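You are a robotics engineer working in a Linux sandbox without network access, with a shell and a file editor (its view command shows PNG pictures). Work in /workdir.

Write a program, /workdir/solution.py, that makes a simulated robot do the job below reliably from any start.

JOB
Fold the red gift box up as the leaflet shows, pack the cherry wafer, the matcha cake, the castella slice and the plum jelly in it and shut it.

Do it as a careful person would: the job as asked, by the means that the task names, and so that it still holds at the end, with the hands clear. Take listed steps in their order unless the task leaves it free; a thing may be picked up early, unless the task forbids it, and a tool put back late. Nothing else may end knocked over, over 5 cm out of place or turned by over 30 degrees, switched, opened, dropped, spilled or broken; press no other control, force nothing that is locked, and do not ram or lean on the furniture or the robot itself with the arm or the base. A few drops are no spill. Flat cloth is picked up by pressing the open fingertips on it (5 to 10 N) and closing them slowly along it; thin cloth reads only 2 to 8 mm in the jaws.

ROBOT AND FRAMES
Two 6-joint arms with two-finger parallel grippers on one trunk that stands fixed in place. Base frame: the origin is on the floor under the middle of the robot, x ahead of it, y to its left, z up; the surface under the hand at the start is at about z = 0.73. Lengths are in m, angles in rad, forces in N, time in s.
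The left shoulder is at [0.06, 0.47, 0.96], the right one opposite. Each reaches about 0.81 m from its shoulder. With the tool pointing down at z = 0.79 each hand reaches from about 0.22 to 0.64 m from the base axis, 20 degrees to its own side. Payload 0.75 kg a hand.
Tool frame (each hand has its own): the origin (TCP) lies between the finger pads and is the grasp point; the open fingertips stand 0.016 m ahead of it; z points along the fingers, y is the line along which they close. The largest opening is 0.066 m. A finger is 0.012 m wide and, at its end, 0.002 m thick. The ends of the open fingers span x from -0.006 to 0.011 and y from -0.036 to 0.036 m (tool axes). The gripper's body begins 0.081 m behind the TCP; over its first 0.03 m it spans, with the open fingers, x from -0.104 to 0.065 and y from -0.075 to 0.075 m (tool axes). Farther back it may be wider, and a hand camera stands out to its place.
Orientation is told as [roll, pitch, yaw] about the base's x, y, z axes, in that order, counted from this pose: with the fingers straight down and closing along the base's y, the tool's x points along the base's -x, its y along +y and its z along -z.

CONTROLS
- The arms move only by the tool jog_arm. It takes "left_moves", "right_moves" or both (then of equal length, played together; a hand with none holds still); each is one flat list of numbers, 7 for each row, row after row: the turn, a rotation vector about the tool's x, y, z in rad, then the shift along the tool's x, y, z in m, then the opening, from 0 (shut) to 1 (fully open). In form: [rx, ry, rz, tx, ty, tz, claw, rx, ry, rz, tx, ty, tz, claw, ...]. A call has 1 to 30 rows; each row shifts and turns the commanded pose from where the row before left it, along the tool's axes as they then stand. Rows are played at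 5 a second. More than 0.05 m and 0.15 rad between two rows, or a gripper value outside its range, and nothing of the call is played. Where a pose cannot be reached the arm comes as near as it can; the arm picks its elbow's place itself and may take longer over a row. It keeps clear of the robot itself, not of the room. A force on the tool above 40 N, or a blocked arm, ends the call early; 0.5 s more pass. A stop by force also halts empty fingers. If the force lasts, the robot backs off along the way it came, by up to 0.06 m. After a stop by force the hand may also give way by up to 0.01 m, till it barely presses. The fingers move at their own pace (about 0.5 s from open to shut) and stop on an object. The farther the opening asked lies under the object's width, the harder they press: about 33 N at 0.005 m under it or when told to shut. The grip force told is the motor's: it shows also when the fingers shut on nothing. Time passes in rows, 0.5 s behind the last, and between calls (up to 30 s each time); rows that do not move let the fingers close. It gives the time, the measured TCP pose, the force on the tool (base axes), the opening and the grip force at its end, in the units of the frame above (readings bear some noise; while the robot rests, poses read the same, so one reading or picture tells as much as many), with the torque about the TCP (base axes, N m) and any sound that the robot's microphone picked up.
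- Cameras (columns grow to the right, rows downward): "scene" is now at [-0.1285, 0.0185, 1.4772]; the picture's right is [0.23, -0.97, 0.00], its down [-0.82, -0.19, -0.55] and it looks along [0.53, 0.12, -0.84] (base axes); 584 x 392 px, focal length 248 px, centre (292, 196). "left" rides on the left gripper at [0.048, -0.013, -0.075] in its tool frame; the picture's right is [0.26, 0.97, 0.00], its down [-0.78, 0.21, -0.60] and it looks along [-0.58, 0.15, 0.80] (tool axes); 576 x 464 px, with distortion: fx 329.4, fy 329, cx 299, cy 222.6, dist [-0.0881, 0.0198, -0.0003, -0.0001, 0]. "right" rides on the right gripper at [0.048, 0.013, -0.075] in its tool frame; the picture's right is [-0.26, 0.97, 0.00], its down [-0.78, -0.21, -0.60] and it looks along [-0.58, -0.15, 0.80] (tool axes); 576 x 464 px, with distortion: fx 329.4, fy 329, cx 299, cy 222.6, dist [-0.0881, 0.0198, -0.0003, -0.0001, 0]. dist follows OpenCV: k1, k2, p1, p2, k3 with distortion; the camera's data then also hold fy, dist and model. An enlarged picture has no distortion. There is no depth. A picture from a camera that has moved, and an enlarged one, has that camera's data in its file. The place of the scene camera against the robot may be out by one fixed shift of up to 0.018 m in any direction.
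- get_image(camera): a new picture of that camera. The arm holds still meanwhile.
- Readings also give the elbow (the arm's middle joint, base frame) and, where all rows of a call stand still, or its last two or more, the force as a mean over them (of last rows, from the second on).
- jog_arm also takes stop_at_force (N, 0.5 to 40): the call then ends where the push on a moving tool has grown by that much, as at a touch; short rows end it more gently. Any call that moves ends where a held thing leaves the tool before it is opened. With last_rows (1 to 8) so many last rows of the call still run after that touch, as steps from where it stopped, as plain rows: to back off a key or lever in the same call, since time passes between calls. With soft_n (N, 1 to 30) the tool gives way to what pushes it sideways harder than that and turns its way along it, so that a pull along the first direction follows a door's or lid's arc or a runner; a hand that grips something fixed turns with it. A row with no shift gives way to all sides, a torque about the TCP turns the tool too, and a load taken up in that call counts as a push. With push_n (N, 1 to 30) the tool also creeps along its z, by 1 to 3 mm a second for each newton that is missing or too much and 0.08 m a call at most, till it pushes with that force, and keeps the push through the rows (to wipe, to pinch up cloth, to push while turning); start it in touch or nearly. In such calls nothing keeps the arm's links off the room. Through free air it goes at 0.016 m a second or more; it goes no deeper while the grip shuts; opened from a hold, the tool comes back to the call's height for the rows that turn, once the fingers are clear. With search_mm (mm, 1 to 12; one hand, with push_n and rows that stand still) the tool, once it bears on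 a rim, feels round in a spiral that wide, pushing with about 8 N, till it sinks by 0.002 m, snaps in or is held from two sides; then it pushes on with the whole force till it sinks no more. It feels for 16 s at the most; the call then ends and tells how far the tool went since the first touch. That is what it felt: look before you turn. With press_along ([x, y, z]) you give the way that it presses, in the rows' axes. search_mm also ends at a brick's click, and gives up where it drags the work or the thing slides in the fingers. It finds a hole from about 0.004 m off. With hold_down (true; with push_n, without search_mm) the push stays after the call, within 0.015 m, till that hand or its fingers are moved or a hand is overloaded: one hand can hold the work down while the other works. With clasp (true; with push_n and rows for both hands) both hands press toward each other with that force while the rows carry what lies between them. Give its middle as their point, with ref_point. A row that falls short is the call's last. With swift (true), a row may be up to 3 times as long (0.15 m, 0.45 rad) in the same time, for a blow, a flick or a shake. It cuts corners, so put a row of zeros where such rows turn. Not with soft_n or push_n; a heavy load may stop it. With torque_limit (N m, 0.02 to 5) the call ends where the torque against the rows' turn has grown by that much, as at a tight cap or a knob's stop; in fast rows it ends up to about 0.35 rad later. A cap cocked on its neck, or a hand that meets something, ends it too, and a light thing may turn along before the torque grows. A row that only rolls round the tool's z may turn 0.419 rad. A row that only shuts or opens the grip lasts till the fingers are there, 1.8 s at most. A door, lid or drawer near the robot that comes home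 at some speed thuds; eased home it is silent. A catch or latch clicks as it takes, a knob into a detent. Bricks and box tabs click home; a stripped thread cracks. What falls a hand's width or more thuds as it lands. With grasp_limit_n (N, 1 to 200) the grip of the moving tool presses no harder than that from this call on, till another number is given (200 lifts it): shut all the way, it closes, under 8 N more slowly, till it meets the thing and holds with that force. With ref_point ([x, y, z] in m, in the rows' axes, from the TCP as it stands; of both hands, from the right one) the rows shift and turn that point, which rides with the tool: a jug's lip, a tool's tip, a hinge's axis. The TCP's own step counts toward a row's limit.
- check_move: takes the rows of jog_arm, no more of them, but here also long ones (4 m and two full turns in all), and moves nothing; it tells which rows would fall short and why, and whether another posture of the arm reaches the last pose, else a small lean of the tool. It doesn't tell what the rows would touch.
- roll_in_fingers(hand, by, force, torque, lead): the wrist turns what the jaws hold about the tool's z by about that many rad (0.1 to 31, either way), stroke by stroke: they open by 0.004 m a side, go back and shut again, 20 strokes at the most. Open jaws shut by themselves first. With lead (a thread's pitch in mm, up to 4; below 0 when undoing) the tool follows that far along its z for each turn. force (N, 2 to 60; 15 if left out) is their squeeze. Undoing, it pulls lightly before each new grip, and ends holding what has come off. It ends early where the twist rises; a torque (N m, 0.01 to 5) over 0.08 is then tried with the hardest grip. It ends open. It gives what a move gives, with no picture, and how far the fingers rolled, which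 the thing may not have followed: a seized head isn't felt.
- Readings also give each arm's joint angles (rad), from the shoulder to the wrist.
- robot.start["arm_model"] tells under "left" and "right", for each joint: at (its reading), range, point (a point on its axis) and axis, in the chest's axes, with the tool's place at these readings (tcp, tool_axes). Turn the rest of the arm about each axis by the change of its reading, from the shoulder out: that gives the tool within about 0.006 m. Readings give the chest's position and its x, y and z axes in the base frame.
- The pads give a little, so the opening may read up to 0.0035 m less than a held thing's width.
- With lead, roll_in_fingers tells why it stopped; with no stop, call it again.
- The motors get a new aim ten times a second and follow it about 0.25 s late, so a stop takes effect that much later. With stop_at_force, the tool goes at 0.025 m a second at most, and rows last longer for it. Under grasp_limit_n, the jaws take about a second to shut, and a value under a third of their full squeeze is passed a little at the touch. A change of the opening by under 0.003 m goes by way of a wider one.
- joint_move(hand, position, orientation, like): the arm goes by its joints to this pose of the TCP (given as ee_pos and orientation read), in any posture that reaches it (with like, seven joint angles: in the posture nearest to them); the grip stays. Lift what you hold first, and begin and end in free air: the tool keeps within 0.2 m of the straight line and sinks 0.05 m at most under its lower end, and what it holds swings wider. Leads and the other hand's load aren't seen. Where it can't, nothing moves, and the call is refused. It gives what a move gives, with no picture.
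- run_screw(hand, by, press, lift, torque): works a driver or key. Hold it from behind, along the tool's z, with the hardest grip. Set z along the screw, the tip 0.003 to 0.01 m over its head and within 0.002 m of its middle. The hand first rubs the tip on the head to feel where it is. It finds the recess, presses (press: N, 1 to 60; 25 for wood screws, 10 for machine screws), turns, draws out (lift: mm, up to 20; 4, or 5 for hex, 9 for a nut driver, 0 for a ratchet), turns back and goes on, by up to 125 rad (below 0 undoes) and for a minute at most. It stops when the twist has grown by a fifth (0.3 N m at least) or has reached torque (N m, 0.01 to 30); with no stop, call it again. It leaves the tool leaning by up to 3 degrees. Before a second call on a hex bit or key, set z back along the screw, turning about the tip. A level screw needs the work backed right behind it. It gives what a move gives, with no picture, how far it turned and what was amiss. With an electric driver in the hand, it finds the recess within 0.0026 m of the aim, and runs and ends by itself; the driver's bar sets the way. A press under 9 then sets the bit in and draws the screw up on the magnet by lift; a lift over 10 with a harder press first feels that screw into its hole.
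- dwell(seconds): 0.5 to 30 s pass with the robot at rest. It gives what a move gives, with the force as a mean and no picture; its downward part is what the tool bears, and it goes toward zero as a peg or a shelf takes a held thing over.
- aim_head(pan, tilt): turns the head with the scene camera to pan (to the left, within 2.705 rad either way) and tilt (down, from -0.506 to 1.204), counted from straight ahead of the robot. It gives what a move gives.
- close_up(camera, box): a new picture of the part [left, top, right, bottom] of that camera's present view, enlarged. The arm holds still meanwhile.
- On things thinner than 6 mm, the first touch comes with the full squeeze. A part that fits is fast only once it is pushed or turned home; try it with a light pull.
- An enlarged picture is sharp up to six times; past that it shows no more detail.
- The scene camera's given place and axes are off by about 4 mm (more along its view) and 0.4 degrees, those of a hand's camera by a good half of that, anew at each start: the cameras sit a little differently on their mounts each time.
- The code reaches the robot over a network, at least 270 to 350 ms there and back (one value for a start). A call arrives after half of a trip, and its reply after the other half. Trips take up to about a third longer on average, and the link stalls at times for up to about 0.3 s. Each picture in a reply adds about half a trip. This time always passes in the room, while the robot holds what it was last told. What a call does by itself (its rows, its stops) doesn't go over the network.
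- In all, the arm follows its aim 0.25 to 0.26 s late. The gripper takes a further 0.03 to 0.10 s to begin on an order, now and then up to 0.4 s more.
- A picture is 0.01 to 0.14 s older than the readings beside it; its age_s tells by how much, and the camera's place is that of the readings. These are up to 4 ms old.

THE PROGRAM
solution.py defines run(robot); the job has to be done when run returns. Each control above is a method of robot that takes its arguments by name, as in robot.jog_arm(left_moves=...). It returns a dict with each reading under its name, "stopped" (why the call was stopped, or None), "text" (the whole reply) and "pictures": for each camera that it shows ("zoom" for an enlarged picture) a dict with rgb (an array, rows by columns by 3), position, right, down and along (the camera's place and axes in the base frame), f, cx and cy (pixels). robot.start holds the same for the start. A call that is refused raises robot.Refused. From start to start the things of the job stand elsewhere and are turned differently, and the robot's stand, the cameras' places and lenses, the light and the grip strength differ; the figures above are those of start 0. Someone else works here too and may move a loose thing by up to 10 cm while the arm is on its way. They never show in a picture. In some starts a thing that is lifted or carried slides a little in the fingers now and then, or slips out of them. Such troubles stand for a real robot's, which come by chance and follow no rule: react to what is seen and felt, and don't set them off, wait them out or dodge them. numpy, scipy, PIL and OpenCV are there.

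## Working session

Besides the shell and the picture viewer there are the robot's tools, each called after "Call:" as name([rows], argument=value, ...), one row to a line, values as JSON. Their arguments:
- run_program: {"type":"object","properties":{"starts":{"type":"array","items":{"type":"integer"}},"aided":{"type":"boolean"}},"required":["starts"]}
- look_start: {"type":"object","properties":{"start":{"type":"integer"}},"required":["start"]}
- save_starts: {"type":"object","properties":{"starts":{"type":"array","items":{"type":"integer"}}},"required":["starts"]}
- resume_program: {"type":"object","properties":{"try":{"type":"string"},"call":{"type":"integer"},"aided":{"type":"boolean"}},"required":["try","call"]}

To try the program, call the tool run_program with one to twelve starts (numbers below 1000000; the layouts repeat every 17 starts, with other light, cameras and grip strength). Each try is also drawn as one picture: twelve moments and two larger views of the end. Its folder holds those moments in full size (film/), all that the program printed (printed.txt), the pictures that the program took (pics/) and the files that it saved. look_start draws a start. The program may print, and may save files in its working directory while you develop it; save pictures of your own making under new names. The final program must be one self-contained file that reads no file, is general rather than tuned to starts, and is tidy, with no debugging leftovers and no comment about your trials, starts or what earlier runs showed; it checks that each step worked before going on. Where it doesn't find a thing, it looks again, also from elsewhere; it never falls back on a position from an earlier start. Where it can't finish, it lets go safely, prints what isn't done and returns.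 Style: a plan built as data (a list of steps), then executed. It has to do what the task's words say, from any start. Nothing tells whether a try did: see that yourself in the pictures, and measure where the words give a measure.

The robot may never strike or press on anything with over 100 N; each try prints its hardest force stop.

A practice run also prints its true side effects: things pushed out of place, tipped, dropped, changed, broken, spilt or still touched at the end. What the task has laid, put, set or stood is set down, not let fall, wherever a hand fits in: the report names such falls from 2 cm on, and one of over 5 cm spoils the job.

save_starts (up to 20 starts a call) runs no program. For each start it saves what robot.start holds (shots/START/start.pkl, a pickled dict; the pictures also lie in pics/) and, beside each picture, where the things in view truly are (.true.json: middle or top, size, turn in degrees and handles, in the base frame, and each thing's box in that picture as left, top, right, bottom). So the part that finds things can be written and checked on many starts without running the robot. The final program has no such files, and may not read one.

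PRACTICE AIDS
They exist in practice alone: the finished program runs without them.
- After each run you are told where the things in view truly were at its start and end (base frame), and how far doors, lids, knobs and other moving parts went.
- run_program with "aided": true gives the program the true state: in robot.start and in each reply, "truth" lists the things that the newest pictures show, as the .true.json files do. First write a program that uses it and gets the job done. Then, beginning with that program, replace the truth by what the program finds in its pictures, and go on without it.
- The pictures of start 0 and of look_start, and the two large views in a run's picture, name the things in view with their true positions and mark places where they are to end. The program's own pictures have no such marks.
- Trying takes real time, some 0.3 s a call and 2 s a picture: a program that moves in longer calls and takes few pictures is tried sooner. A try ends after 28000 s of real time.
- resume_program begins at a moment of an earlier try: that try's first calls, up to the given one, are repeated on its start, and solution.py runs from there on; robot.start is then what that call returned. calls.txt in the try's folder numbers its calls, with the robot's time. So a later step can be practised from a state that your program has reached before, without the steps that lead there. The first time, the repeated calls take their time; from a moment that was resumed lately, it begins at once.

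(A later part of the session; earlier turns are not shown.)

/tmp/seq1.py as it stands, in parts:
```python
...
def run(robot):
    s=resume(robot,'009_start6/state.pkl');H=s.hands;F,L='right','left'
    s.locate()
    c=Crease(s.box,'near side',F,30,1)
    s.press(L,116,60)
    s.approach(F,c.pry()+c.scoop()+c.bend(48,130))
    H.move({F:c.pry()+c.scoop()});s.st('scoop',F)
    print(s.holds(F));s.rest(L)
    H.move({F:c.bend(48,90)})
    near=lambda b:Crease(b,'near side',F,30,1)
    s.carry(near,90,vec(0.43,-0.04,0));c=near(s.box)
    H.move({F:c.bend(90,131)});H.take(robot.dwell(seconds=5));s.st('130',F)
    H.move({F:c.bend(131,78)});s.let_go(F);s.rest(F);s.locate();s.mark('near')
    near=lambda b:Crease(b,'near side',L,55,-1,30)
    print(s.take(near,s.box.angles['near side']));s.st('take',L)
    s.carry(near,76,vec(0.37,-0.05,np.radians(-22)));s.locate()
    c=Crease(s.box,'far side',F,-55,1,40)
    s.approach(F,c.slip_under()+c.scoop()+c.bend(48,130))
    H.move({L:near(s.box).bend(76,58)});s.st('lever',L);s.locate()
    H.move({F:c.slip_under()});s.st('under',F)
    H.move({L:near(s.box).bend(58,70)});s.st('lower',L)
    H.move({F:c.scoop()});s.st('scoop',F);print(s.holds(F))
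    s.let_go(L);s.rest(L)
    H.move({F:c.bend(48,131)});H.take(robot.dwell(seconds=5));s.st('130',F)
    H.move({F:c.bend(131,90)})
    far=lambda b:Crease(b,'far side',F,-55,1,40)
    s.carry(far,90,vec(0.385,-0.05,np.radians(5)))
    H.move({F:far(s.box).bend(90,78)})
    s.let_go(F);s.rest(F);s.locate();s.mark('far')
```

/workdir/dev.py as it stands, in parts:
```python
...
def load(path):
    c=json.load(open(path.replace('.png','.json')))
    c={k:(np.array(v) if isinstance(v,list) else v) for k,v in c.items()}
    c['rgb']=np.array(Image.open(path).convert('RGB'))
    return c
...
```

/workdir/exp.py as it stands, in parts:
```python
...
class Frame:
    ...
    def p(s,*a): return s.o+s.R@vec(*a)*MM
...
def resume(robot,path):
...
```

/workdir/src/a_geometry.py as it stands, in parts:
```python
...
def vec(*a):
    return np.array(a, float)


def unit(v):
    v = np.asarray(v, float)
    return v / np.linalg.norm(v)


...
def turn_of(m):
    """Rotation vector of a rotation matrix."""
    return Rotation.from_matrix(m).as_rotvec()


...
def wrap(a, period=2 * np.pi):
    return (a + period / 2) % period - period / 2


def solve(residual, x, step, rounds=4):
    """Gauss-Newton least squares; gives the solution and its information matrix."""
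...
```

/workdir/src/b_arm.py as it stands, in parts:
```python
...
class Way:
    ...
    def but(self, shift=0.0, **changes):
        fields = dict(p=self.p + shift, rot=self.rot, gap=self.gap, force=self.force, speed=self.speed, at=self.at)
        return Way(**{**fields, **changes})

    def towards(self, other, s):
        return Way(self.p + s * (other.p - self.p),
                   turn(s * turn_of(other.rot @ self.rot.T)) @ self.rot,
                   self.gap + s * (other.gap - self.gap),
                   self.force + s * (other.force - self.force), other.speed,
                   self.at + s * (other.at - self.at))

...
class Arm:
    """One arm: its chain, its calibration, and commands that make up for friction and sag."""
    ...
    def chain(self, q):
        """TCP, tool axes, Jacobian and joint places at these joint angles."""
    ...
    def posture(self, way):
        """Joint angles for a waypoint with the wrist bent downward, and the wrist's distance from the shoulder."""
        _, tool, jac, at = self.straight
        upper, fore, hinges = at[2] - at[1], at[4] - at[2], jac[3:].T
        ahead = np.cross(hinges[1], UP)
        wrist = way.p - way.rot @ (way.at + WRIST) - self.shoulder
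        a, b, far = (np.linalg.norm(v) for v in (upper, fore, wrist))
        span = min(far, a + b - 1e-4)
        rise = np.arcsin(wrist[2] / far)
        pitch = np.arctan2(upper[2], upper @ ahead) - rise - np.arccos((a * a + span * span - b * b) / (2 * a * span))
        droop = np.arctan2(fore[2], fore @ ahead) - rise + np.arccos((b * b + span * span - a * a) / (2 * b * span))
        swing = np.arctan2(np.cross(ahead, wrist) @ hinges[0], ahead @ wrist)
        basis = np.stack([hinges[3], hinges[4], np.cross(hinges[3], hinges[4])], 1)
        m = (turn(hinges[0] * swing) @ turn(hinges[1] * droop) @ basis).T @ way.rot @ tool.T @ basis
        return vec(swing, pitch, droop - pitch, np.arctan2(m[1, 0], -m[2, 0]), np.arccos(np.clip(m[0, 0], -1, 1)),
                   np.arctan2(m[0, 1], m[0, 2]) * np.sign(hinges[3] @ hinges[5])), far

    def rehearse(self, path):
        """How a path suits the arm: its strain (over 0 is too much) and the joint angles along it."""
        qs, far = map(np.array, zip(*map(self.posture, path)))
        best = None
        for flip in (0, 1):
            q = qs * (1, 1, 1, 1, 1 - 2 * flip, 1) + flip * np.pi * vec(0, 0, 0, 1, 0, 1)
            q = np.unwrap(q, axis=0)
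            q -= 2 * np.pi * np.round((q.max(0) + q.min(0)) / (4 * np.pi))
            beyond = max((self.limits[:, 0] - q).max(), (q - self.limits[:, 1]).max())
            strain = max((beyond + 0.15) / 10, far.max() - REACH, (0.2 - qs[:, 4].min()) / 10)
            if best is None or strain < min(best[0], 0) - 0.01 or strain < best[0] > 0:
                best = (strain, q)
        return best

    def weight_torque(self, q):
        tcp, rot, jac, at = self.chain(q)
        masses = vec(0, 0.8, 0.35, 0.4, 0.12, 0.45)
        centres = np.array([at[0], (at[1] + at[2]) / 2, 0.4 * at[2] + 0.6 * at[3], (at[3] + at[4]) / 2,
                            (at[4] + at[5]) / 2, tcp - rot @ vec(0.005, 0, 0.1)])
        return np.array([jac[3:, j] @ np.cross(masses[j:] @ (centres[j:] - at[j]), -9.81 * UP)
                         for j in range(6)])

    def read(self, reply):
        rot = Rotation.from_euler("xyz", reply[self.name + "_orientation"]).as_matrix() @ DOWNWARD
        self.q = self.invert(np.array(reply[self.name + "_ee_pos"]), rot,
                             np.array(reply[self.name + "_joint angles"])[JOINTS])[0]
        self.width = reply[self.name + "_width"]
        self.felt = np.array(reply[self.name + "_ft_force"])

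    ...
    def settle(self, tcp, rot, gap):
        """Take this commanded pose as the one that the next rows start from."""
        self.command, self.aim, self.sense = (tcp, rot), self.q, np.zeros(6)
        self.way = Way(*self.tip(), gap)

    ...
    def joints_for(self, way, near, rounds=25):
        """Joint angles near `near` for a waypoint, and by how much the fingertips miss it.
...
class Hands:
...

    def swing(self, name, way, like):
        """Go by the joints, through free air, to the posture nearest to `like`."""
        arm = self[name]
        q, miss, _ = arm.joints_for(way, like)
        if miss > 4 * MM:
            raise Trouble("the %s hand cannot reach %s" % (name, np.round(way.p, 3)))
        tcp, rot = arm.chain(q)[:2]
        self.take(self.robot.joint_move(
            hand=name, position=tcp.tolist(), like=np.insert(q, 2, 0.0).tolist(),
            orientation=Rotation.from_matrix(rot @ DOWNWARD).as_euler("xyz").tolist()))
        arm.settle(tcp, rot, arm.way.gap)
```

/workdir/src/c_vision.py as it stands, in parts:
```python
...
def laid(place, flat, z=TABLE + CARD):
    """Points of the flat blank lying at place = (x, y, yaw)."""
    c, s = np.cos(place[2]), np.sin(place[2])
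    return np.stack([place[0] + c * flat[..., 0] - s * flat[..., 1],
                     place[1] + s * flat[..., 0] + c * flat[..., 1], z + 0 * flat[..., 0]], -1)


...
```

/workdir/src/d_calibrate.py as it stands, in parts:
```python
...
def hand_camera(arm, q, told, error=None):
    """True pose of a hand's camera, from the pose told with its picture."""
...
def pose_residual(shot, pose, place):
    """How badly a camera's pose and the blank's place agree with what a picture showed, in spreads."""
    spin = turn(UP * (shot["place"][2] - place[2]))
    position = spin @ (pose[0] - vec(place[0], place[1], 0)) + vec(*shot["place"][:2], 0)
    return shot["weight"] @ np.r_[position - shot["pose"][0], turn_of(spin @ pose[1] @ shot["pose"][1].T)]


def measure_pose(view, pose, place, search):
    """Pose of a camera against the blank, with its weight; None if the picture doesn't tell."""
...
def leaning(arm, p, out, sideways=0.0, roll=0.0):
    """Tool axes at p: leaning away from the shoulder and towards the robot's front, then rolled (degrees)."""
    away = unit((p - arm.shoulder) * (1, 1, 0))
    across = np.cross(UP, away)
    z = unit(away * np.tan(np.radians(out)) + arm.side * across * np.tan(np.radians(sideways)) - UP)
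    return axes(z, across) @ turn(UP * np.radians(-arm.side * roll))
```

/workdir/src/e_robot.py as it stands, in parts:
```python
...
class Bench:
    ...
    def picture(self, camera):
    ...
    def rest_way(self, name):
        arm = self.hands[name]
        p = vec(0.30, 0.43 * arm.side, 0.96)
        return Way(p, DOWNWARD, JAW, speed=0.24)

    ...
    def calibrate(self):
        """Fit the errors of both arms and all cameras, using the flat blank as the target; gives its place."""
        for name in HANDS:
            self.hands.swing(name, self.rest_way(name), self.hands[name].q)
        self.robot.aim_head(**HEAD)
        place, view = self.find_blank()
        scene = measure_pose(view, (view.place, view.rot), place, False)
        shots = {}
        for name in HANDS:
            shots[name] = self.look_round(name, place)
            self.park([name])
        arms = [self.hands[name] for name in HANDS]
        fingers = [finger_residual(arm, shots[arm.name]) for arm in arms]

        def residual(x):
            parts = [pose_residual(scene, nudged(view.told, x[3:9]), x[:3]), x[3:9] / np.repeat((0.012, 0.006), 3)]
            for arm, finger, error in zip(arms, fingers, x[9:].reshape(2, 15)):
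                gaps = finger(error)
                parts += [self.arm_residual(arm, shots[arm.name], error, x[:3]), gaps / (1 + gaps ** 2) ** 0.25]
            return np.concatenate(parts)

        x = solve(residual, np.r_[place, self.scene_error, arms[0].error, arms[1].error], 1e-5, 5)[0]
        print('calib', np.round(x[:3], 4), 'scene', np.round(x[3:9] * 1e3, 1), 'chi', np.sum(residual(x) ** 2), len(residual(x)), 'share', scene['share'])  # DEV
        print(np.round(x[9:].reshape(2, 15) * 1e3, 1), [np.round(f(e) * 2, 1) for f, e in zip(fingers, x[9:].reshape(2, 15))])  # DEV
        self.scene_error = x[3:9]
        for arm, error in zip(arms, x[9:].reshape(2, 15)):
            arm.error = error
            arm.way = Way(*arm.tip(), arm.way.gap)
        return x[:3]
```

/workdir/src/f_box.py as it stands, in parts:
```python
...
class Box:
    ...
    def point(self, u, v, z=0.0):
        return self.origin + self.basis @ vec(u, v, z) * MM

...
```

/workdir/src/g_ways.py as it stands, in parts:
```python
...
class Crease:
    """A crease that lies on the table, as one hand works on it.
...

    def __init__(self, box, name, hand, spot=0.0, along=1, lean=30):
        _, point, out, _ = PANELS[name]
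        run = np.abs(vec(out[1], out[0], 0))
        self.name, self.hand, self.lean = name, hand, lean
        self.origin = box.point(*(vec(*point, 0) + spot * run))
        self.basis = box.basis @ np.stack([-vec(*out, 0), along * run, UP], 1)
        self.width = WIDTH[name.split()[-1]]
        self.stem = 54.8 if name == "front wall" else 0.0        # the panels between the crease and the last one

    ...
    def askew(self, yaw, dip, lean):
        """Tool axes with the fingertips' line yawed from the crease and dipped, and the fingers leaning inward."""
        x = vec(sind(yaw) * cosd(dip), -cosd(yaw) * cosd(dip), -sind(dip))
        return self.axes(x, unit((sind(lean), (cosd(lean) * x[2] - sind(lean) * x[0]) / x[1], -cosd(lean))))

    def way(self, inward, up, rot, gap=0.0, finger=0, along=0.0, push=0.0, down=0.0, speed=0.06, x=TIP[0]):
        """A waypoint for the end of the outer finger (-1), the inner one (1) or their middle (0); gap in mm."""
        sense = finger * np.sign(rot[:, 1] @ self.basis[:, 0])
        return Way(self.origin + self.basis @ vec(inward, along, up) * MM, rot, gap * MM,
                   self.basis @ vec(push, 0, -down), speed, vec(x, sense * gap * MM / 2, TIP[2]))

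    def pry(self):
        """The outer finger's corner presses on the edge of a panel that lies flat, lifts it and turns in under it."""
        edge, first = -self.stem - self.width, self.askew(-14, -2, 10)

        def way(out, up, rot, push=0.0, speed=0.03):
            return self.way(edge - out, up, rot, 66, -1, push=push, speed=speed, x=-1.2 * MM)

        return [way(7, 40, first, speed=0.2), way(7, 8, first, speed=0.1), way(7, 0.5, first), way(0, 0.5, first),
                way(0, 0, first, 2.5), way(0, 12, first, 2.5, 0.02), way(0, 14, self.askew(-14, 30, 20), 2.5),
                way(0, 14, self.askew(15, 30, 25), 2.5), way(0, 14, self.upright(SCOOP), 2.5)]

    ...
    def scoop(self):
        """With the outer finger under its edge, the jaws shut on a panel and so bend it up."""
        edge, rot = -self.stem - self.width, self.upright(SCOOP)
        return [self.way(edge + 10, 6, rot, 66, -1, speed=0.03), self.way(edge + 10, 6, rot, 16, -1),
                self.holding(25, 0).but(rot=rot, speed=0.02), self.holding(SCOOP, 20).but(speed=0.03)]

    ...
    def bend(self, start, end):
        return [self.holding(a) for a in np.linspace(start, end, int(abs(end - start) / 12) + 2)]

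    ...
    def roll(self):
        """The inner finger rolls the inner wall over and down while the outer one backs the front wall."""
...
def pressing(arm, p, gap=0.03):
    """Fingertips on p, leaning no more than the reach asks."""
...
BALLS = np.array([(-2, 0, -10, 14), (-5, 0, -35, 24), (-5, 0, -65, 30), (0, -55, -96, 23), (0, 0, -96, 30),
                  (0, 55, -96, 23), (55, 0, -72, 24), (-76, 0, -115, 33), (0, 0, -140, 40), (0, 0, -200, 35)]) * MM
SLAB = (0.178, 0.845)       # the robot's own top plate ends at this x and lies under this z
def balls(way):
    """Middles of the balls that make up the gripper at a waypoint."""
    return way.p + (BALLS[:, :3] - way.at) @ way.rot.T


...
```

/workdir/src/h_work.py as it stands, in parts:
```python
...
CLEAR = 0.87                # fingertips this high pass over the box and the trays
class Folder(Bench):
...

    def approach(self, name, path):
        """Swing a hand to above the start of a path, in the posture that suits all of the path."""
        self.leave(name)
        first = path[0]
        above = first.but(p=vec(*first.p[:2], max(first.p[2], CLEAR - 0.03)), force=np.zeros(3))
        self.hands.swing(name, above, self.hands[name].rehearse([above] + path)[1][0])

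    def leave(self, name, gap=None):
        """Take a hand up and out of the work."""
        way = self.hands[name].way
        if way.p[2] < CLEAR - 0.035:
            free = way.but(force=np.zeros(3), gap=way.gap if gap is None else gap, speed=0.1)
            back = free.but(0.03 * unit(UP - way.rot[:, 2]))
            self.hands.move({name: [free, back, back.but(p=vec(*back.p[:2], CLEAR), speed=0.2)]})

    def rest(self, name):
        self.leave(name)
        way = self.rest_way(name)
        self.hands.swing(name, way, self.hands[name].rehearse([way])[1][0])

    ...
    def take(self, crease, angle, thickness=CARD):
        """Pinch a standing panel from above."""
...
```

```bash
cd /workdir; python3 - <<'EOF'
s=open('src/b_arm.py').read()
a=s.index("    def rehearse(self, path):");b=s.index("    def weight_torque")
s=s[:a]+s[b:]
s=s.replace('''    def swing(self, name, way, like):
        """Go by the joints, through free air, to the posture nearest to `like`."""
        arm = self[name]
        q, miss, _ = arm.joints_for(way, like)
''','''    def swing(self, name, way):
        """Go by the joints, through free air, to a waypoint; the forearm stays the right way up."""
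        arm = self[name]
        q, miss, _ = arm.joints_for(way, arm.posture(way)[0])
''')
s=s.replace('''        return vec(swing, pitch, droop - pitch, np.arctan2(m[1, 0], -m[2, 0]), np.arccos(np.clip(m[0, 0], -1, 1)),
                   np.arctan2(m[0, 1], m[0, 2]) * np.sign(hinges[3] @ hinges[5])), far
''','''        q = vec(swing, pitch, droop - pitch, np.arctan2(m[1, 0], -m[2, 0]), np.arccos(np.clip(m[0, 0], -1, 1)),
                np.arctan2(m[0, 1], m[0, 2]) * np.sign(hinges[3] @ hinges[5]))
        if abs(q[3]) > 2.0:
            q[3:] = wrap(q[3] + np.pi), -q[4], wrap(q[5] + np.pi)
        return q, far
''').replace("with the wrist bent downward, and","with the forearm the right way up, and")
open('src/b_arm.py','w').write(s)
s=open('src/h_work.py').read()
s=s.replace('''    def approach(self, name, path):
        """Swing a hand to above the start of a path, in the posture that suits all of the path."""
        self.leave(name)
        first = path[0]
        above = first.but(p=vec(*first.p[:2], max(first.p[2], CLEAR - 0.03)), force=np.zeros(3))
        self.hands.swing(name, above, self.hands[name].rehearse([above] + path)[1][0])
''','''    def approach(self, name, path):
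        """Swing a hand to above the start of a path."""
        self.leave(name)
        first = path[0]
        self.hands.swing(name, first.but(p=vec(*first.p[:2], max(first.p[2], CLEAR - 0.03)), force=np.zeros(3)))
''').replace('''        way = self.rest_way(name)
        self.hands.swing(name, way, self.hands[name].rehearse([way])[1][0])''','''        self.hands.swing(name, self.rest_way(name))''')
open('src/h_work.py','w').write(s)
s=open('src/e_robot.py').read()
s=s.replace("self.hands.swing(name, self.rest_way(name), self.hands[name].q)","self.hands.swing(name, self.rest_way(name))")
open('src/e_robot.py','w').write(s)
EOF
cat > /tmp/scan.py <<'EOF'
import sys;sys.path.insert(0,'/workdir')
from exp import *
s=pickle.load(open('/workdir/shots/6/start.pkl','rb'))
F,L=Arm(s,'right'),Arm(s,'left')
def fine(path):
    o=[path[0]]
    for a,b in zip(path,path[1:]):
        n=int(max(np.linalg.norm(turn_of(b.rot@a.rot.T))/0.11,np.linalg.norm(b.p-a.p)/0.03))+1
        o+=[a.towards(b,(i+1)/n) for i in range(n)]
    return o
def track(A,path,verbose=False):
    f=path[0];path=fine([f.but(p=vec(*f.p[:2],max(f.p[2],0.84)))]+path)
    q=A.joints_for(path[0],A.posture(path[0])[0])[0];Q=[];ask=[];ms=[]
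    for w in path:
        q,m,a=A.joints_for(w,q,3);Q.append(q);ask.append(a);ms.append(m)
        if verbose: print(np.round(q,2),'%.1f %.1f'%(m*1e3,np.degrees(a)))
    Q=np.array(Q)
    m=np.array([balls(w) for w in path]);slab=(BALLS[:,3]-np.maximum(m[...,0]-SLAB[0],m[...,2]-SLAB[1])).max()
    return Q,np.degrees(max(ask)),max(ms),slab
def parts(A,path):
    Q,ask,ms,slab=track(A,path)
    o=''
    if slab>0:o+='b%d'%(slab*1e3)
    if Q[:,2].min()<0.6:o+='r'
    if ask>2:o+='a%d'%ask
    if np.abs(Q[:,3]).max()>2.0:o+='f'
    if np.abs(Q[:,5]).max()>2.95 or Q[:,4].max()>2.1:o+='l'
    if np.abs(np.diff(Q,axis=0)).max()>0.45:o+='j'
    return o or '.'
def table(title,fn,ys,xs,yaws):
    print(title,'cols yaw',yaws)
    for y in ys:
        print('  y %.2f'%y,' | '.join('x%.2f '%x+' '.join('%-6s'%fn(Box(1,(x,y,np.radians(a)))) for a in yaws) for x in xs))
if __name__=='__main__':
    c=Crease(Box(1,(0.46,-0.015,0.1)),'near side','right',30,1);Q=track(F,c.pry()+c.scoop()+c.bend(48,130))[0];print(np.round(Q[::3,3:].T,1))
    ys=(-0.125,-0.03);yaws=(-20,-10,0,10);xs=(0.43,0.46)
    for X,sp in((L,70),(F,20),(F,65)):
        def near(b):
            c=Crease(b,'near side',X.name,sp,1 if X is F else -1);return parts(X,c.pry()+c.scoop()+c.bend(48,90))
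        table('near %s %d'%(X.name,sp),near,ys,xs,yaws)
    for X,hv in((F,30),(L,60),(L,115)):
        table('hold '+X.name,lambda b:parts(X,[pressing(X,b.point(116,hv,3))]),ys,xs,yaws)
    for al in(1,-1):
        def front(b):
            c=Crease(b,'front wall','right',0,al);return parts(F,c.pry()+c.scoop()+c.bend(48,95))
        table('front %d'%al,front,ys,(0.37,0.41),yaws)
        table('roll %d'%al,lambda b:parts(F,Crease(b,'front wall','right',0,al,15).roll()),ys,(0.37,0.41),yaws)
EOF
python3 /tmp/scan.py
```

```text
[[-0.2 -0.2 -0.2 -0.2 -0.2  0.1  0.3  0.6  0.7  0.7  0.7  0.6  0.7  0.7]
 [ 1.3  1.1  1.   1.1  0.6  0.2  0.  -0.3 -0.4 -0.4  0.   0.5  0.9  1.3]
 [-0.3 -0.2 -0.2 -0.2 -0.2 -0.5 -1.  -1.4 -1.5 -1.5 -1.5 -1.3 -1.2 -1.1]]
near left 70 cols yaw (-20, -10, 0, 10)
  y -0.12 x0.43 a11lj  a2     b7a2j  b25ra2 | x0.46 a9lj   .      ra2j   ra15  
  y -0.03 x0.43 a16lj  a18flj b7a3   b25a7fj | x0.46 a14l   a16flj j      a8fj  
near right 20 cols yaw (-20, -10, 0, 10)
  y -0.12 x0.43 b9a4fj b9a2fj b7a2fj b7a22flj | x0.46 a5fj   a3fj   a3fj   a20flj
  y -0.03 x0.43 b9     b9j    b7a5fj b7a10fj | x0.46 .      j      a2j    a16flj
near right 65 cols yaw (-20, -10, 0, 10)
  y -0.12 x0.43 j      b1a3fj b7a2   b15a5fj | x0.46 j      a3fj   a2     a19flj
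  y -0.03 x0.43 ra14   b1r    b7a5j  b15a3  | x0.46 ra17   ra14   a4fj   a3j   
hold right cols yaw (-20, -10, 0, 10)
  y -0.12 x0.43 .      .      .      .      | x0.46 .      .      .      .     
  y -0.03 x0.43 .      .      .      .      | x0.46 .      .      .      .     
hold left cols yaw (-20, -10, 0, 10)
  y -0.12 x0.43 ra9    a7     .      .      | x0.46 ra12   ra8    a6     .     
  y -0.03 x0.43 .      .      .      .      | x0.46 .      .      .      .     
hold left cols yaw (-20, -10, 0, 10)
  y -0.12 x0.43 a6j    .      .      .      | x0.46 ra9    a4     .      .     
  y -0.03 x0.43 .      .      .      .      | x0.46 .      .      .      .     
front 1 cols yaw (-20, -10, 0, 10)
  y -0.12 x0.37 b7a28flj fj     a9fj   fj     | x0.41 a26flj a2fj   a6fj   a3fj  
  y -0.03 x0.37 b7a23lj a23flj a2fj   a5j    | x0.41 a21lj  a21flj a6j    a3fj  
roll 1 cols yaw (-20, -10, 0, 10)
  y -0.12 x0.37 a2     a5fj   j      .      | x0.41 .      a3fj   .      .     
  y -0.03 x0.37 a4fj   a2     fj     .      | x0.41 a2     a19lj  .      .     
front -1 cols yaw (-20, -10, 0, 10)
  y -0.12 x0.37 a28l   a29l   a31l   a33l   | x0.41 a26l   a27l   a29l   a30l  
  y -0.03 x0.37 a22l   a22l   a23l   a24l   | x0.41 a20l   a20l   ra21l  ra21l 
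roll -1 cols yaw (-20, -10, 0, 10)
  y -0.12 x0.37 a27l   a26l   a24l   a20l   | x0.41 a28l   a27l   a24l   a21l  
  y -0.03 x0.37 a32l   a32l   a31l   a28l   | x0.41 a34l   a34l   a32l   a29l  
```

```bash
cd /workdir; python3 - <<'EOF'
s=open('src/g_ways.py').read()
s=s.replace("way(0, 14, self.askew(-14, 30, 20), 2.5),","way(0, 13, self.askew(-14, 3, 25), 2.5),\n                way(0, 14, self.askew(-14, 18, 34), 2.5),").replace("self.askew(15, 30, 25)","self.askew(15, 18, 38)").replace("along=1, lean=30","along=1, lean=20")
open('src/g_ways.py','w').write(s)
s=open('/tmp/scan.py').read()
s=s.replace("for al in(1,-1)","for al in(1,)").replace("c=Crease(b,'front wall','right',0,al);return parts(F,c.pry()+c.scoop()+c.bend(48,95))","c=Crease(b,'front wall','right',0,al,10);return parts(F,c.pry()+c.scoop()+c.bend(48,95))").replace("0,al,15).roll","0,al,0).roll").replace("(L,70),(F,20),(F,65)","(L,70),(F,-20),(F,20),(F,65)").replace("    for X,hv in((F,30),(L,60),(L,115)):","    for X,hv in():")
open('/tmp/scan.py','w').write(s)
EOF
python3 /tmp/scan.py
```

```text
[[-0.2 -0.2 -0.2 -0.2 -0.5 -0.9 -1.3 -1.7 -1.8 -1.5 -0.1  0.3  0.5  0.6]
 [ 1.3  1.1  1.   1.1  0.9  0.6  0.4  0.4  0.4  0.3  0.4  0.8  1.2  1.4]
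 [-0.3 -0.2 -0.2 -0.2  0.1  0.6  0.8  0.9  1.   0.7 -0.6 -1.  -1.  -0.9]]
near left 70 cols yaw (-20, -10, 0, 10)
  y -0.12 x0.43 a10fj  j      b10    b28ra2 | x0.46 a6fj   j      r      ra15  
  y -0.03 x0.43 a2f    a8fj   b10j   b28    | x0.46 a3fj   a6fj   j      .     
near right -20 cols yaw (-20, -10, 0, 10)
  y -0.12 x0.43 b21    b19a2j b10a3fj b3a3fj | x0.46 .      a2fj   a2f    a3fj  
  y -0.03 x0.43 b21    b19    b10j   b3a5fj | x0.46 .      .      j      a5fj  
near right 20 cols yaw (-20, -10, 0, 10)
  y -0.12 x0.43 b7     b12j   b10a8fj b10f   | x0.46 .      j      a10fj  f     
  y -0.03 x0.43 b7     b12    b10    b10a3fj | x0.46 .      .      .      a3fj  
near right 65 cols yaw (-20, -10, 0, 10)
  y -0.12 x0.43 .      b4     b10j   b18a4fj | x0.46 .      .      fj     a4fj  
  y -0.03 x0.43 ra17   b4r    b10    b18j   | x0.46 ra21   ra14   .      j     
front 1 cols yaw (-20, -10, 0, 10)
  y -0.12 x0.37 a10fj  fj     f      .      | x0.41 a3fj   fj     f      .     
  y -0.03 x0.37 a11fj  a2fj   fj     f      | x0.41 a8fj   fj     f      .     
roll 1 cols yaw (-20, -10, 0, 10)
  y -0.12 x0.37 .      .      .      .      | x0.41 .      .      .      .     
  y -0.03 x0.37 fj     .      .      .      | x0.41 f      .      .      .     
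```

```bash
cd /workdir; cat > solution.py <<'EOF'
import sys;sys.path.insert(0,'/workdir')
from exp import *
def run(robot):
    s=resume(robot,'009_start6/state.pkl');H=s.hands;place=s.box.place
    out={}
    for name in HANDS:
        arm=H[name];shots=[];middle=laid(place,vec(0,0.06))
        looks=[l+(0,) for l in LOOKS]+[(0,0,0,0,0.06,1),(15,30,60,0.02,0.03,1),(15,-35,-20,-0.04,0.02,1),(35,42,40,0.0,0.06,0),(35,-42,-40,0.0,0.06,0),
           (35,42,-40,0.0,0.06,0),(35,-42,40,0.0,0.06,0),(48,0,0,0,0.0,0),(48,0,70,0,0.0,0),(-30,0,0,-0.05,0.14,0),(-25,30,60,-0.05,0.14,0),(-25,-30,-60,-0.05,0.14,0),(5,0,150,-0.03,0.08,0),(5,0,-150,-0.03,0.08,0)]
        for o,sw,roll,dx,dy,flip in looks:
            aim=middle+vec(dx,arm.side*dy,0);rot=leaning(arm,aim,o,sw,roll)
            p=aim-rot@vec(-0.055,0,0.12);way=Way(vec(p[0],p[1],max(p[2],0.83)),rot,JAW,speed=0.2)
            while arm.posture(way)[1]>0.565: way=way.but(0.02*unit((arm.shoulder-way.p)*(1,1,0)))
            q=arm.posture(way)[0]
            if flip: q[3:]=wrap(q[3]+np.pi),-q[4],wrap(q[5]+np.pi);q=np.clip(q,-2.95,2.95)
            q=arm.joints_for(way,q)[0];tcp,r=arm.chain(q)[:2]
            try:
                H.take(robot.joint_move(hand=name,position=tcp.tolist(),like=np.insert(q,2,0.0).tolist(),orientation=Rotation.from_matrix(r@DOWNWARD).as_euler("xyz").tolist()))
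            except robot.Refused as e: print('refused',o,sw,roll);continue
            arm.settle(tcp,r,JAW)
            view=s.picture(name);shot=measure_pose(view,(view.place,view.rot),place,True)
            if shot:
                print(name,np.round(arm.q,2),round(shot['share'],2),np.round((shot['pose'][0]-view.place)*1e3,1),np.round(np.degrees(turn_of(shot['pose'][1]@view.rot.T)),1))
                shots.append(dict(shot,q=arm.q,view=None,told=view.told))
            else: print('none',o,sw,roll)
        out[name]=shots;s.rest(name)
    pickle.dump(out,open('looks.pkl','wb'))
EOF
```

```text
(no output)
```

Call:
resume_program(try="009_start6", call=35)

```text
start 6: the program ran to its end; ended at 241 s after 86 calls; force stops 0; side effects: none; picture: runs/028_start6/film.png
truly, at the start (base frame, m): red gift box middle [0.454, -0.016, 0.731], turned 5.0 degrees; cherry wafer middle [0.376, 0.439, 0.743], turned -66.0 degrees; red gift box inside top [0.454, -0.014, 0.733], turned 5.0 degrees; matcha cake middle [0.369, -0.412, 0.743], turned 13.0 degrees; castella slice middle [0.469, 0.476, 0.743], turned -71.0 degrees; plum jelly middle [0.341, -0.316, 0.743], turned 22.0 degrees; red gift box left front ear middle [0.349, -0.134, 0.731], turned to -0.0 degrees (shut 90.0, open 0.0); red gift box left side middle [0.339, -0.027, 0.731], turned to 0.0 degrees (shut 90.0, open 0.0); red gift box left lid wing middle [0.329, 0.183, 0.731], turned to 0.0 degrees (shut 90.0, open 0.0); red gift box front wall middle [0.464, -0.121, 0.731], turned to -0.0 degrees (shut 90.0, open 0.0); red gift box lid middle [0.434, 0.19, 0.731], turned to 0.0 degrees (shut 90.0, open 0.0); red gift box wall top middle [0.466, -0.148, 0.731], turned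 to -0.0 degrees (shut 90.0, open 0.0); red gift box inner wall middle [0.469, -0.175, 0.731], turned to 0.0 degrees (shut 90.0, open 0.0); red gift box lid flap middle [0.425, 0.285, 0.731], turned to 0.0 degrees (shut 90.0, open 0.0); red gift box left back ear middle [0.329, 0.078, 0.731], turned to 0.0 degrees (shut 90.0, open 0.0); red gift box back wall middle [0.444, 0.09, 0.731], turned to -0.0 degrees (shut 90.0, open 0.0)
truly, at the end (base frame, m): red gift box middle [0.454, -0.016, 0.731], turned 5.0 degrees; cherry wafer middle [0.376, 0.439, 0.743], turned -66.0 degrees; red gift box inside top [0.454, -0.014, 0.733], turned 5.0 degrees; matcha cake middle [0.369, -0.412, 0.743], turned 13.0 degrees; castella slice middle [0.469, 0.476, 0.743], turned -71.0 degrees; plum jelly middle [0.341, -0.316, 0.743], turned 22.0 degrees; brown sweets tray middle [0.355, -0.364, 0.737], turned 17.0 degrees; black sweets tray middle [0.423, 0.458, 0.737], turned -69.0 degrees; red gift box lid flap middle [0.425, 0.285, 0.731], turned to 0.0 degrees (shut 90.0, open 0.0); red gift box left lid wing middle [0.329, 0.183, 0.731], turned to 0.0 degrees (shut 90.0, open 0.0); red gift box lid middle [0.434, 0.19, 0.731], turned to 0.0 degrees (shut 90.0, open 0.0); red gift box left front ear middle [0.349, -0.134, 0.731], turned to -0.0 degrees (shut 90.0, open 0.0); red gift box inner wall middle [0.469, -0.175, 0.731], turned to 0.0 degrees (shut 90.0, open 0.0); red gift box wall top middle [0.466, -0.148, 0.731], turned to -0.0 degrees (shut 90.0, open 0.0); red gift box right lid wing middle [0.539, 0.203, 0.731], turned to 0.0 degrees (shut 90.0, open 0.0); red gift box front wall middle [0.464, -0.121, 0.731], turned to -0.0 degrees (shut 90.0, open 0.0)
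truly, parts that move: red gift box left front ear turns from 90 (shut) to 0 (open) degrees: -0 at the start, -0 to -0 on the way, -0 at the end; red gift box left side turns from 90 (shut) to 0 (open) degrees: 0 at the start, 0 to 0 on the way, 0 at the end; red gift box left lid wing turns from 90 (shut) to 0 (open) degrees: 0 at the start, 0 to 0 on the way, 0 at the end; red gift box front wall turns from 90 (shut) to 0 (open) degrees: -0 at the start, -0 to -0 on the way, -0 at the end; red gift box lid turns from 90 (shut) to 0 (open) degrees: 0 at the start, 0 to 0 on the way, 0 at the end; red gift box wall top turns from 90 (shut) to 0 (open) degrees: -0 at the start, -0 to -0 on the way, -0 at the end; red gift box inner wall turns from 90 (shut) to 0 (open) degrees: 0 at the start, 0 to 0 on the way, 0 at the end; red gift box lid flap turns from 90 (shut) to 0 (open) degrees: 0 at the start, 0 to 0 on the way, 0 at the end
22  0.59  1.77  1.    1.06 -2.08] 0.73 [-0.  -0.1 -0.6] [-0.   0.1  0. ]
left [ 1.24  0.5   1.97 -1.21  0.97  0.89] 0.74 [ 0.6 -0.   0.5] [ 0.1  0.  -0. ]
left [ 0.3   0.48  1.97  1.11  0.97 -0.76] 0.93 [-0.3 -0.7 -0.1] [-0.1  0.1 -0. ]
left [ 0.84  0.31  2.31 -0.05 -0.25  0.06] 0.77 [ 0.5 -0.5  0.2] [-0.   0.  -0.1]
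left [ 0.99  0.35  2.22  0.39 -0.22  0.96] 0.81 [-0.  -0.3  0.2] [ 0. -0. -0.]
left [ 0.72  0.84  0.99 -0.05  1.89  0.07] 1.0 [0.3 0.2 0.1] [-0.   0.1  0.1]
left [ 1.06  0.92  1.   -0.36  1.84  1.36] 0.99 [-0.5  0.3 -0.1] [-0.  0.  0.]
left [ 0.37  0.93  0.99  0.26  1.83 -1.24] 0.79 [-0.2  0.5 -0.2] [-0.  0. -0.]
left [ 0.83  0.71  1.2  -0.05  1.22  2.73] 1.0 [-0.1 -0.4  0.2] [-0.  -0.1 -0. ]
left [ 0.73  0.7   1.2  -0.04  1.22 -2.6 ] 1.0 [-0.7 -0.   0.9] [-0.  -0.4  0. ]
right [ 0.87  0.79  1.02 -0.02  1.37 -0.01] 1.0 [-0.3  0.2 -0.2] [-0.  -0.1 -0. ]
right [0.78 0.77 1.09 0.25 1.36 0.97] 0.97 [ 0.4  0.3 -0.3] [-0.1 -0.1 -0. ]
right [ 1.24  0.91  0.99 -0.61  1.3   1.64] 0.88 [-0.2 -1.1 -1.7] [ 0.  -0.3  0.1]
right [ 1.15  0.78  1.32 -0.77  1.11  0.26] 0.9 [-0.1 -1.  -1.3] [ 0.  -0.1  0.1]
right [ 0.85  0.82  0.97 -0.19  1.57 -1.39] 1.0 [-0.3 -0.1 -0.1] [-0.  -0.1  0. ]
right [ 0.49  0.87  1.03  0.49  1.43 -2.29] 0.98 [0.7 0.2 1. ] [-0.  -0.1  0. ]
right [ 0.57  0.84  1.19  0.66  1.26 -1.1 ] 1.0 [0.4 0.1 0.6] [-0. -0. -0.]
right [ 0.91  0.82  0.97  3.02 -1.38  3.01] 1.0 [-0.5 -0.1 -0.3] [-0.1 -0.   0. ]
right [ 1.24  0.91  0.98  2.54 -1.27 -1.5 ] 0.87 [-0.5 -1.4 -1.8] [-0.1 -0.3  0.1]
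right [ 0.58  0.83  1.21 -2.48 -1.23  2.04] 0.99 [0.  0.1 0.5] [-0.1  0.1  0.1]
right [ 1.36  0.74  1.49 -1.04  1.07  1.97] 0.87 [-0.3 -2.5 -2.2] [ 0.  -0.3  0.2]
right [ 0.39  0.71  1.51  1.    1.06 -2.  ] 0.99 [0.6 0.2 0.6] [0.1 0.  0. ]
right [ 1.27  0.62  1.72 -1.12  0.96  0.64] 0.83 [-0.5 -2.1 -1.9] [-0.  -0.2  0.1]
right [ 0.48  0.6   1.73  1.1   0.95 -0.68] 0.93 [ 0.7 -0.3  0.6] [ 0.   0.1 -0.1]
right [ 0.93  0.45  2.05  0.02 -0.14 -0.05] 0.8 [ 0.2 -1.9 -1.2] [ 0.  -0.1 -0. ]
right [ 1.06  0.49  1.95  0.7  -0.13  0.58] 0.8 [ 0.1 -1.9 -0.9] [-0.1 -0.  -0.1]
right [ 0.84  0.82  1.03 -0.01  1.85 -0.01] 0.94 [0.3 0.4 0.1] [-0.1 -0.1  0. ]
right [ 1.17  0.89  1.03 -0.34  1.79  1.27] 0.86 [ 0.  -1.2 -2.2] [-0.1 -0.5  0.1]
right [ 0.52  0.9   1.04  0.31  1.78 -1.31] 1.0 [0.9 0.3 1.2] [-0.1 -0.2  0. ]
right [ 0.93  0.79  1.05 -0.02  1.27  2.64] 1.0 [-0.9 -0.1 -0.7] [-0.2 -0.3  0.1]
right [ 0.85  0.79  1.04 -0.02  1.27 -2.68] 1.01 [-1.2 -0.5  0.3] [-0.1 -0.4  0. ]
```

```bash
cd /workdir; cat runs/028*/printed.txt | head -24
```

```text
left [ 0.77  0.58  1.41 -0.05  1.22  0.07] 0.91 [0.  0.2 0.2] [-0.   0.1 -0. ]
left [0.65 0.57 1.45 0.23 1.23 1.  ] 1.0 [-0.2 -0.1  0.1] [-0.1 -0.   0. ]
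left [ 1.18  0.76  1.27 -0.65  1.22  1.82] 0.87 [-0.1 -0.1  0.3] [-0.  0. -0.]
left [ 1.09  0.62  1.62 -0.85  1.06  0.48] 0.89 [0.5 0.2 0.4] [ 0.  0. -0.]
left [ 0.72  0.75  1.1  -0.22  1.53 -1.3 ] 0.93 [-0.3  0.6 -0. ] [-0.  -0.1  0. ]
left [ 0.34  0.74  1.28  0.47  1.36 -2.31] 0.96 [ 0.4  0.3 -0.5] [-0.  0. -0.]
left [ 0.42  0.66  1.54  0.66  1.19 -1.17] 0.73 [-0.6 -0.4 -0.2] [-0. -0. -0.]
left [ 0.69  0.59  1.44 -3.01 -1.11  3.01] 0.91 [-0.1  0.   0.2] [ 0.   0.1 -0. ]
left [ 1.18  0.76  1.27  2.48 -1.15 -1.3 ] 0.86 [-0.2 -0.2  0.2] [ 0.  -0.  -0.1]
left [ 0.43  0.65  1.56 -2.48 -1.12  1.96] 0.74 [-0.3 -0.3  0. ] [-0.   0.  -0.1]
left [ 1.32  0.6   1.77 -1.1   1.06  2.21] 0.75 [-0.1 -0.1  0.1] [ 0.  -0.1 -0. ]
left [ 0.22  0.59  1.77  1.    1.06 -2.08] 0.73 [-0.  -0.1 -0.6] [-0.   0.1  0. ]
left [ 1.24  0.5   1.97 -1.21  0.97  0.89] 0.74 [ 0.6 -0.   0.5] [ 0.1  0.  -0. ]
left [ 0.3   0.48  1.97  1.11  0.97 -0.76] 0.93 [-0.3 -0.7 -0.1] [-0.1  0.1 -0. ]
left [ 0.84  0.31  2.31 -0.05 -0.25  0.06] 0.77 [ 0.5 -0.5  0.2] [-0.   0.  -0.1]
left [ 0.99  0.35  2.22  0.39 -0.22  0.96] 0.81 [-0.  -0.3  0.2] [ 0. -0. -0.]
left [ 0.72  0.84  0.99 -0.05  1.89  0.07] 1.0 [0.3 0.2 0.1] [-0.   0.1  0.1]
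left [ 1.06  0.92  1.   -0.36  1.84  1.36] 0.99 [-0.5  0.3 -0.1] [-0.  0.  0.]
left [ 0.37  0.93  0.99  0.26  1.83 -1.24] 0.79 [-0.2  0.5 -0.2] [-0.  0. -0.]
left [ 0.83  0.71  1.2  -0.05  1.22  2.73] 1.0 [-0.1 -0.4  0.2] [-0.  -0.1 -0. ]
left [ 0.73  0.7   1.2  -0.04  1.22 -2.6 ] 1.0 [-0.7 -0.   0.9] [-0.  -0.4  0. ]
right [ 0.87  0.79  1.02 -0.02  1.37 -0.01] 1.0 [-0.3  0.2 -0.2] [-0.  -0.1 -0. ]
right [0.78 0.77 1.09 0.25 1.36 0.97] 0.97 [ 0.4  0.3 -0.3] [-0.1 -0.1 -0. ]
right [ 1.24  0.91  0.99 -0.61  1.3   1.64] 0.88 [-0.2 -1.1 -1.7] [ 0.  -0.3  0.1]
```

```bash
cd /workdir; cat > /tmp/t.py <<'EOF'
import sys;sys.path.insert(0,'/workdir')
from exp import *
d=pickle.load(open('/workdir/runs/009_start6/state.pkl','rb'));looks=pickle.load(open('/workdir/runs/028_start6/looks.pkl','rb'))
s=pickle.load(open('/workdir/shots/6/start.pkl','rb'))
for h in HANDS:
    A=Arm(s,h);vars(A).update(d[0][h]);place=d[2]
    def res(e): return np.concatenate([pose_residual(k,hand_camera(A,k['q'],k['told'],e),place) for k in looks[h]]+[e/ERROR_SPREAD])
    e=solve(res,A.error,1e-5,4)[0];print(h,(res(A.error)**2).sum(),(res(e)**2).sum());print(np.round(A.error*1e3,1));print(np.round(e*1e3,1))
    print(np.round([(k['pose'][0]-hand_camera(A,k['q'],k['told'],e)[0])*1e3 for k in looks[h]],1).T)
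EOF
python3 /tmp/t.py; cp /tmp/seq1.py solution.py; sed -i "s/print(s.holds(F));s.rest(L)/assert s.holds(F);s.rest(L)/; s/s.st('scoop',F);print(s.holds(F))/s.st('scoop',F);assert s.holds(F)/" solution.py
```

```text
left 53.18673885037185 34.136832342490834
[-21.4  -4.4   3.7  49.  -34.6 -63.7  -2.3   1.    0.8   1.7   1.   -1.   -0.5   2.3   0.5]
[-21.6  -2.6   2.3  48.8 -34.7 -64.3  -2.6   1.    1.9   2.    1.   -0.4   0.2   2.2   0.2]
[[ 0.1  0.2 -0.   0.2 -0.5  0.2 -0.5  0.1 -0.1 -0.1 -0.2 -0.1  0.2 -0.1  0.2 -0.   0.7 -0.1  0.1 -0.1 -1. ]
 [ 0.1  0.2  0.  -0.1  0.3  0.4 -0.3 -0.1 -0.1 -0.3 -0.   0.1 -0.2 -0.3 -0.1  0.3 -0.2  0.   0.2  0.1  0.3]
 [ 0.2  0.   0.5  0.2 -0.1 -0.4 -0.1  0.2  0.3  0.1  0.2 -0.5  0.1 -0.2  0.2  0.1 -0.  -0.1 -0.1  0.2  1. ]]
right 197.50639023599268 130.96152272858518
[ -9.4   7.9  -2.3  20.3 -14.6  19.    3.   -1.3   3.1   1.2  -1.6   0.6  -0.7  -0.5   1.2]
[ -7.6   0.3   5.9  20.4 -15.3  21.7   4.9  -1.3   0.6   1.2  -1.4  -0.1   0.2  -1.2   0.3]
[[-0.4 -0.1 -0.5 -0.  -0.5  0.3  0.2 -0.5 -0.7 -0.  -0.5  0.8 -0.4  0.8  0.7  0.1 -0.1 -0.6  0.3 -1.4 -1.5]
 [ 0.4  0.5 -0.9 -0.4  0.2  0.4  0.4  0.2 -1.   0.4 -1.7  0.7 -1.   0.3 -0.6 -0.3  0.3 -1.1  0.1  0.4  0.1]
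 [-0.1 -0.2 -1.7 -0.9 -0.1  1.1  0.5 -0.3 -1.8  0.3 -1.8  0.9 -1.1  0.9 -0.5 -0.5  0.2 -1.9  1.  -0.7  0.3]]
```

Call:
resume_program(try="009_start6", call=35, aided=true)

```text
start 6: the program crashed; ended at 88 s after 7 calls; force stops 0; side effects: gb box right side is still touched; picture: runs/029_start6/film.png
truly, at the start (base frame, m): red gift box middle [0.454, -0.016, 0.731], turned 5.0 degrees; cherry wafer middle [0.376, 0.439, 0.743], turned -66.0 degrees; red gift box inside top [0.454, -0.014, 0.733], turned 5.0 degrees; matcha cake middle [0.369, -0.412, 0.743], turned 13.0 degrees; castella slice middle [0.469, 0.476, 0.743], turned -71.0 degrees; plum jelly middle [0.341, -0.316, 0.743], turned 22.0 degrees; red gift box left front ear middle [0.349, -0.134, 0.731], turned to -0.0 degrees (shut 90.0, open 0.0); red gift box left side middle [0.339, -0.027, 0.731], turned to 0.0 degrees (shut 90.0, open 0.0); red gift box left lid wing middle [0.329, 0.183, 0.731], turned to 0.0 degrees (shut 90.0, open 0.0); red gift box front wall middle [0.464, -0.121, 0.731], turned to -0.0 degrees (shut 90.0, open 0.0); red gift box lid middle [0.434, 0.19, 0.731], turned to 0.0 degrees (shut 90.0, open 0.0); red gift box wall top middle [0.466, -0.148, 0.731], turned to -0.0 degrees (shut 90.0, open 0.0); red gift box inner wall middle [0.469, -0.175, 0.731], turned to 0.0 degrees (shut 90.0, open 0.0); red gift box lid flap middle [0.425, 0.285, 0.731], turned to 0.0 degrees (shut 90.0, open 0.0); red gift box left back ear middle [0.329, 0.078, 0.731], turned to 0.0 degrees (shut 90.0, open 0.0); red gift box back wall middle [0.444, 0.09, 0.731], turned to -0.0 degrees (shut 90.0, open 0.0)
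truly, at the end (base frame, m): red gift box middle [0.456, -0.018, 0.732], turned 6.0 degrees; cherry wafer middle [0.376, 0.439, 0.743], turned -66.0 degrees; red gift box inside top [0.456, -0.016, 0.733], turned 6.0 degrees; matcha cake middle [0.369, -0.412, 0.743], turned 13.0 degrees; castella slice middle [0.469, 0.476, 0.743], turned -71.0 degrees; plum jelly middle [0.341, -0.316, 0.743], turned 22.0 degrees; red gift box right back ear middle [0.56, 0.099, 0.732], turned to 0.6 degrees (shut 90.0, open 0.0); red gift box left side middle [0.341, -0.029, 0.732], turned to -0.0 degrees (shut 90.0, open 0.0); red gift box right side middle [0.571, -0.006, 0.731], turned to -0.1 degrees (shut 90.0, open 0.0); red gift box left back ear middle [0.331, 0.075, 0.732], turned to 0.0 degrees (shut 90.0, open 0.0); red gift box back wall middle [0.445, 0.088, 0.732], turned to 0.1 degrees (shut 90.0, open 0.0); red gift box left front ear middle [0.352, -0.136, 0.732], turned to -0.0 degrees (shut 90.0, open 0.0); red gift box right lid wing middle [0.54, 0.201, 0.732], turned to 0.3 degrees (shut 90.0, open 0.0); red gift box right front ear middle [0.582, -0.113, 0.732], turned to 0.0 degrees (shut 90.0, open 0.0); red gift box lid middle [0.435, 0.188, 0.732], turned to -0.1 degrees (shut 90.0, open 0.0); red gift box left lid wing middle [0.33, 0.18, 0.732], turned to -0.0 degrees (shut 90.0, open 0.0)
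truly, parts that move: red gift box left front ear turns from 90 (shut) to 0 (open) degrees: -0 at the start, -0 to -0 on the way, -0 at the end; red gift box left side turns from 90 (shut) to 0 (open) degrees: 0 at the start, 0 to 0 on the way, -0 at the end; red gift box left lid wing turns from 90 (shut) to 0 (open) degrees: 0 at the start, 0 to 0 on the way, -0 at the end; red gift box front wall turns from 90 (shut) to 0 (open) degrees: -0 at the start, -0 to -0 on the way, -0 at the end; red gift box lid turns from 90 (shut) to 0 (open) degrees: 0 at the start, -0.1 to 0 on the way, -0.1 at the end; red gift box wall top turns from 90 (shut) to 0 (open) degrees: -0 at the start, -0 to -0 on the way, -0 at the end; red gift box inner wall turns from 90 (shut) to 0 (open) degrees: 0 at the start, 0 to 0 on the way, 0 at the end; red gift box lid flap turns from 90 (shut) to 0 (open) degrees: 0 at the start, 0 to 0 on the way, 0 at the end
LOC  [0.  0.3 0.2] [ 0.46  -0.015  5.927] box [0.454, -0.016, 0.731] 5 tilt 0
scoop 87.7  r lag [-0.9  0.9  0.2] w0.0 box [0.456, -0.018, 0.732] 6 tilt 0; Rback ear 0.6   
Traceback (most recent call last):
  File "solution.py", line 10, in run
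    assert s.holds(F);s.rest(L)
           ~~~~~~~^^^
AssertionError
```

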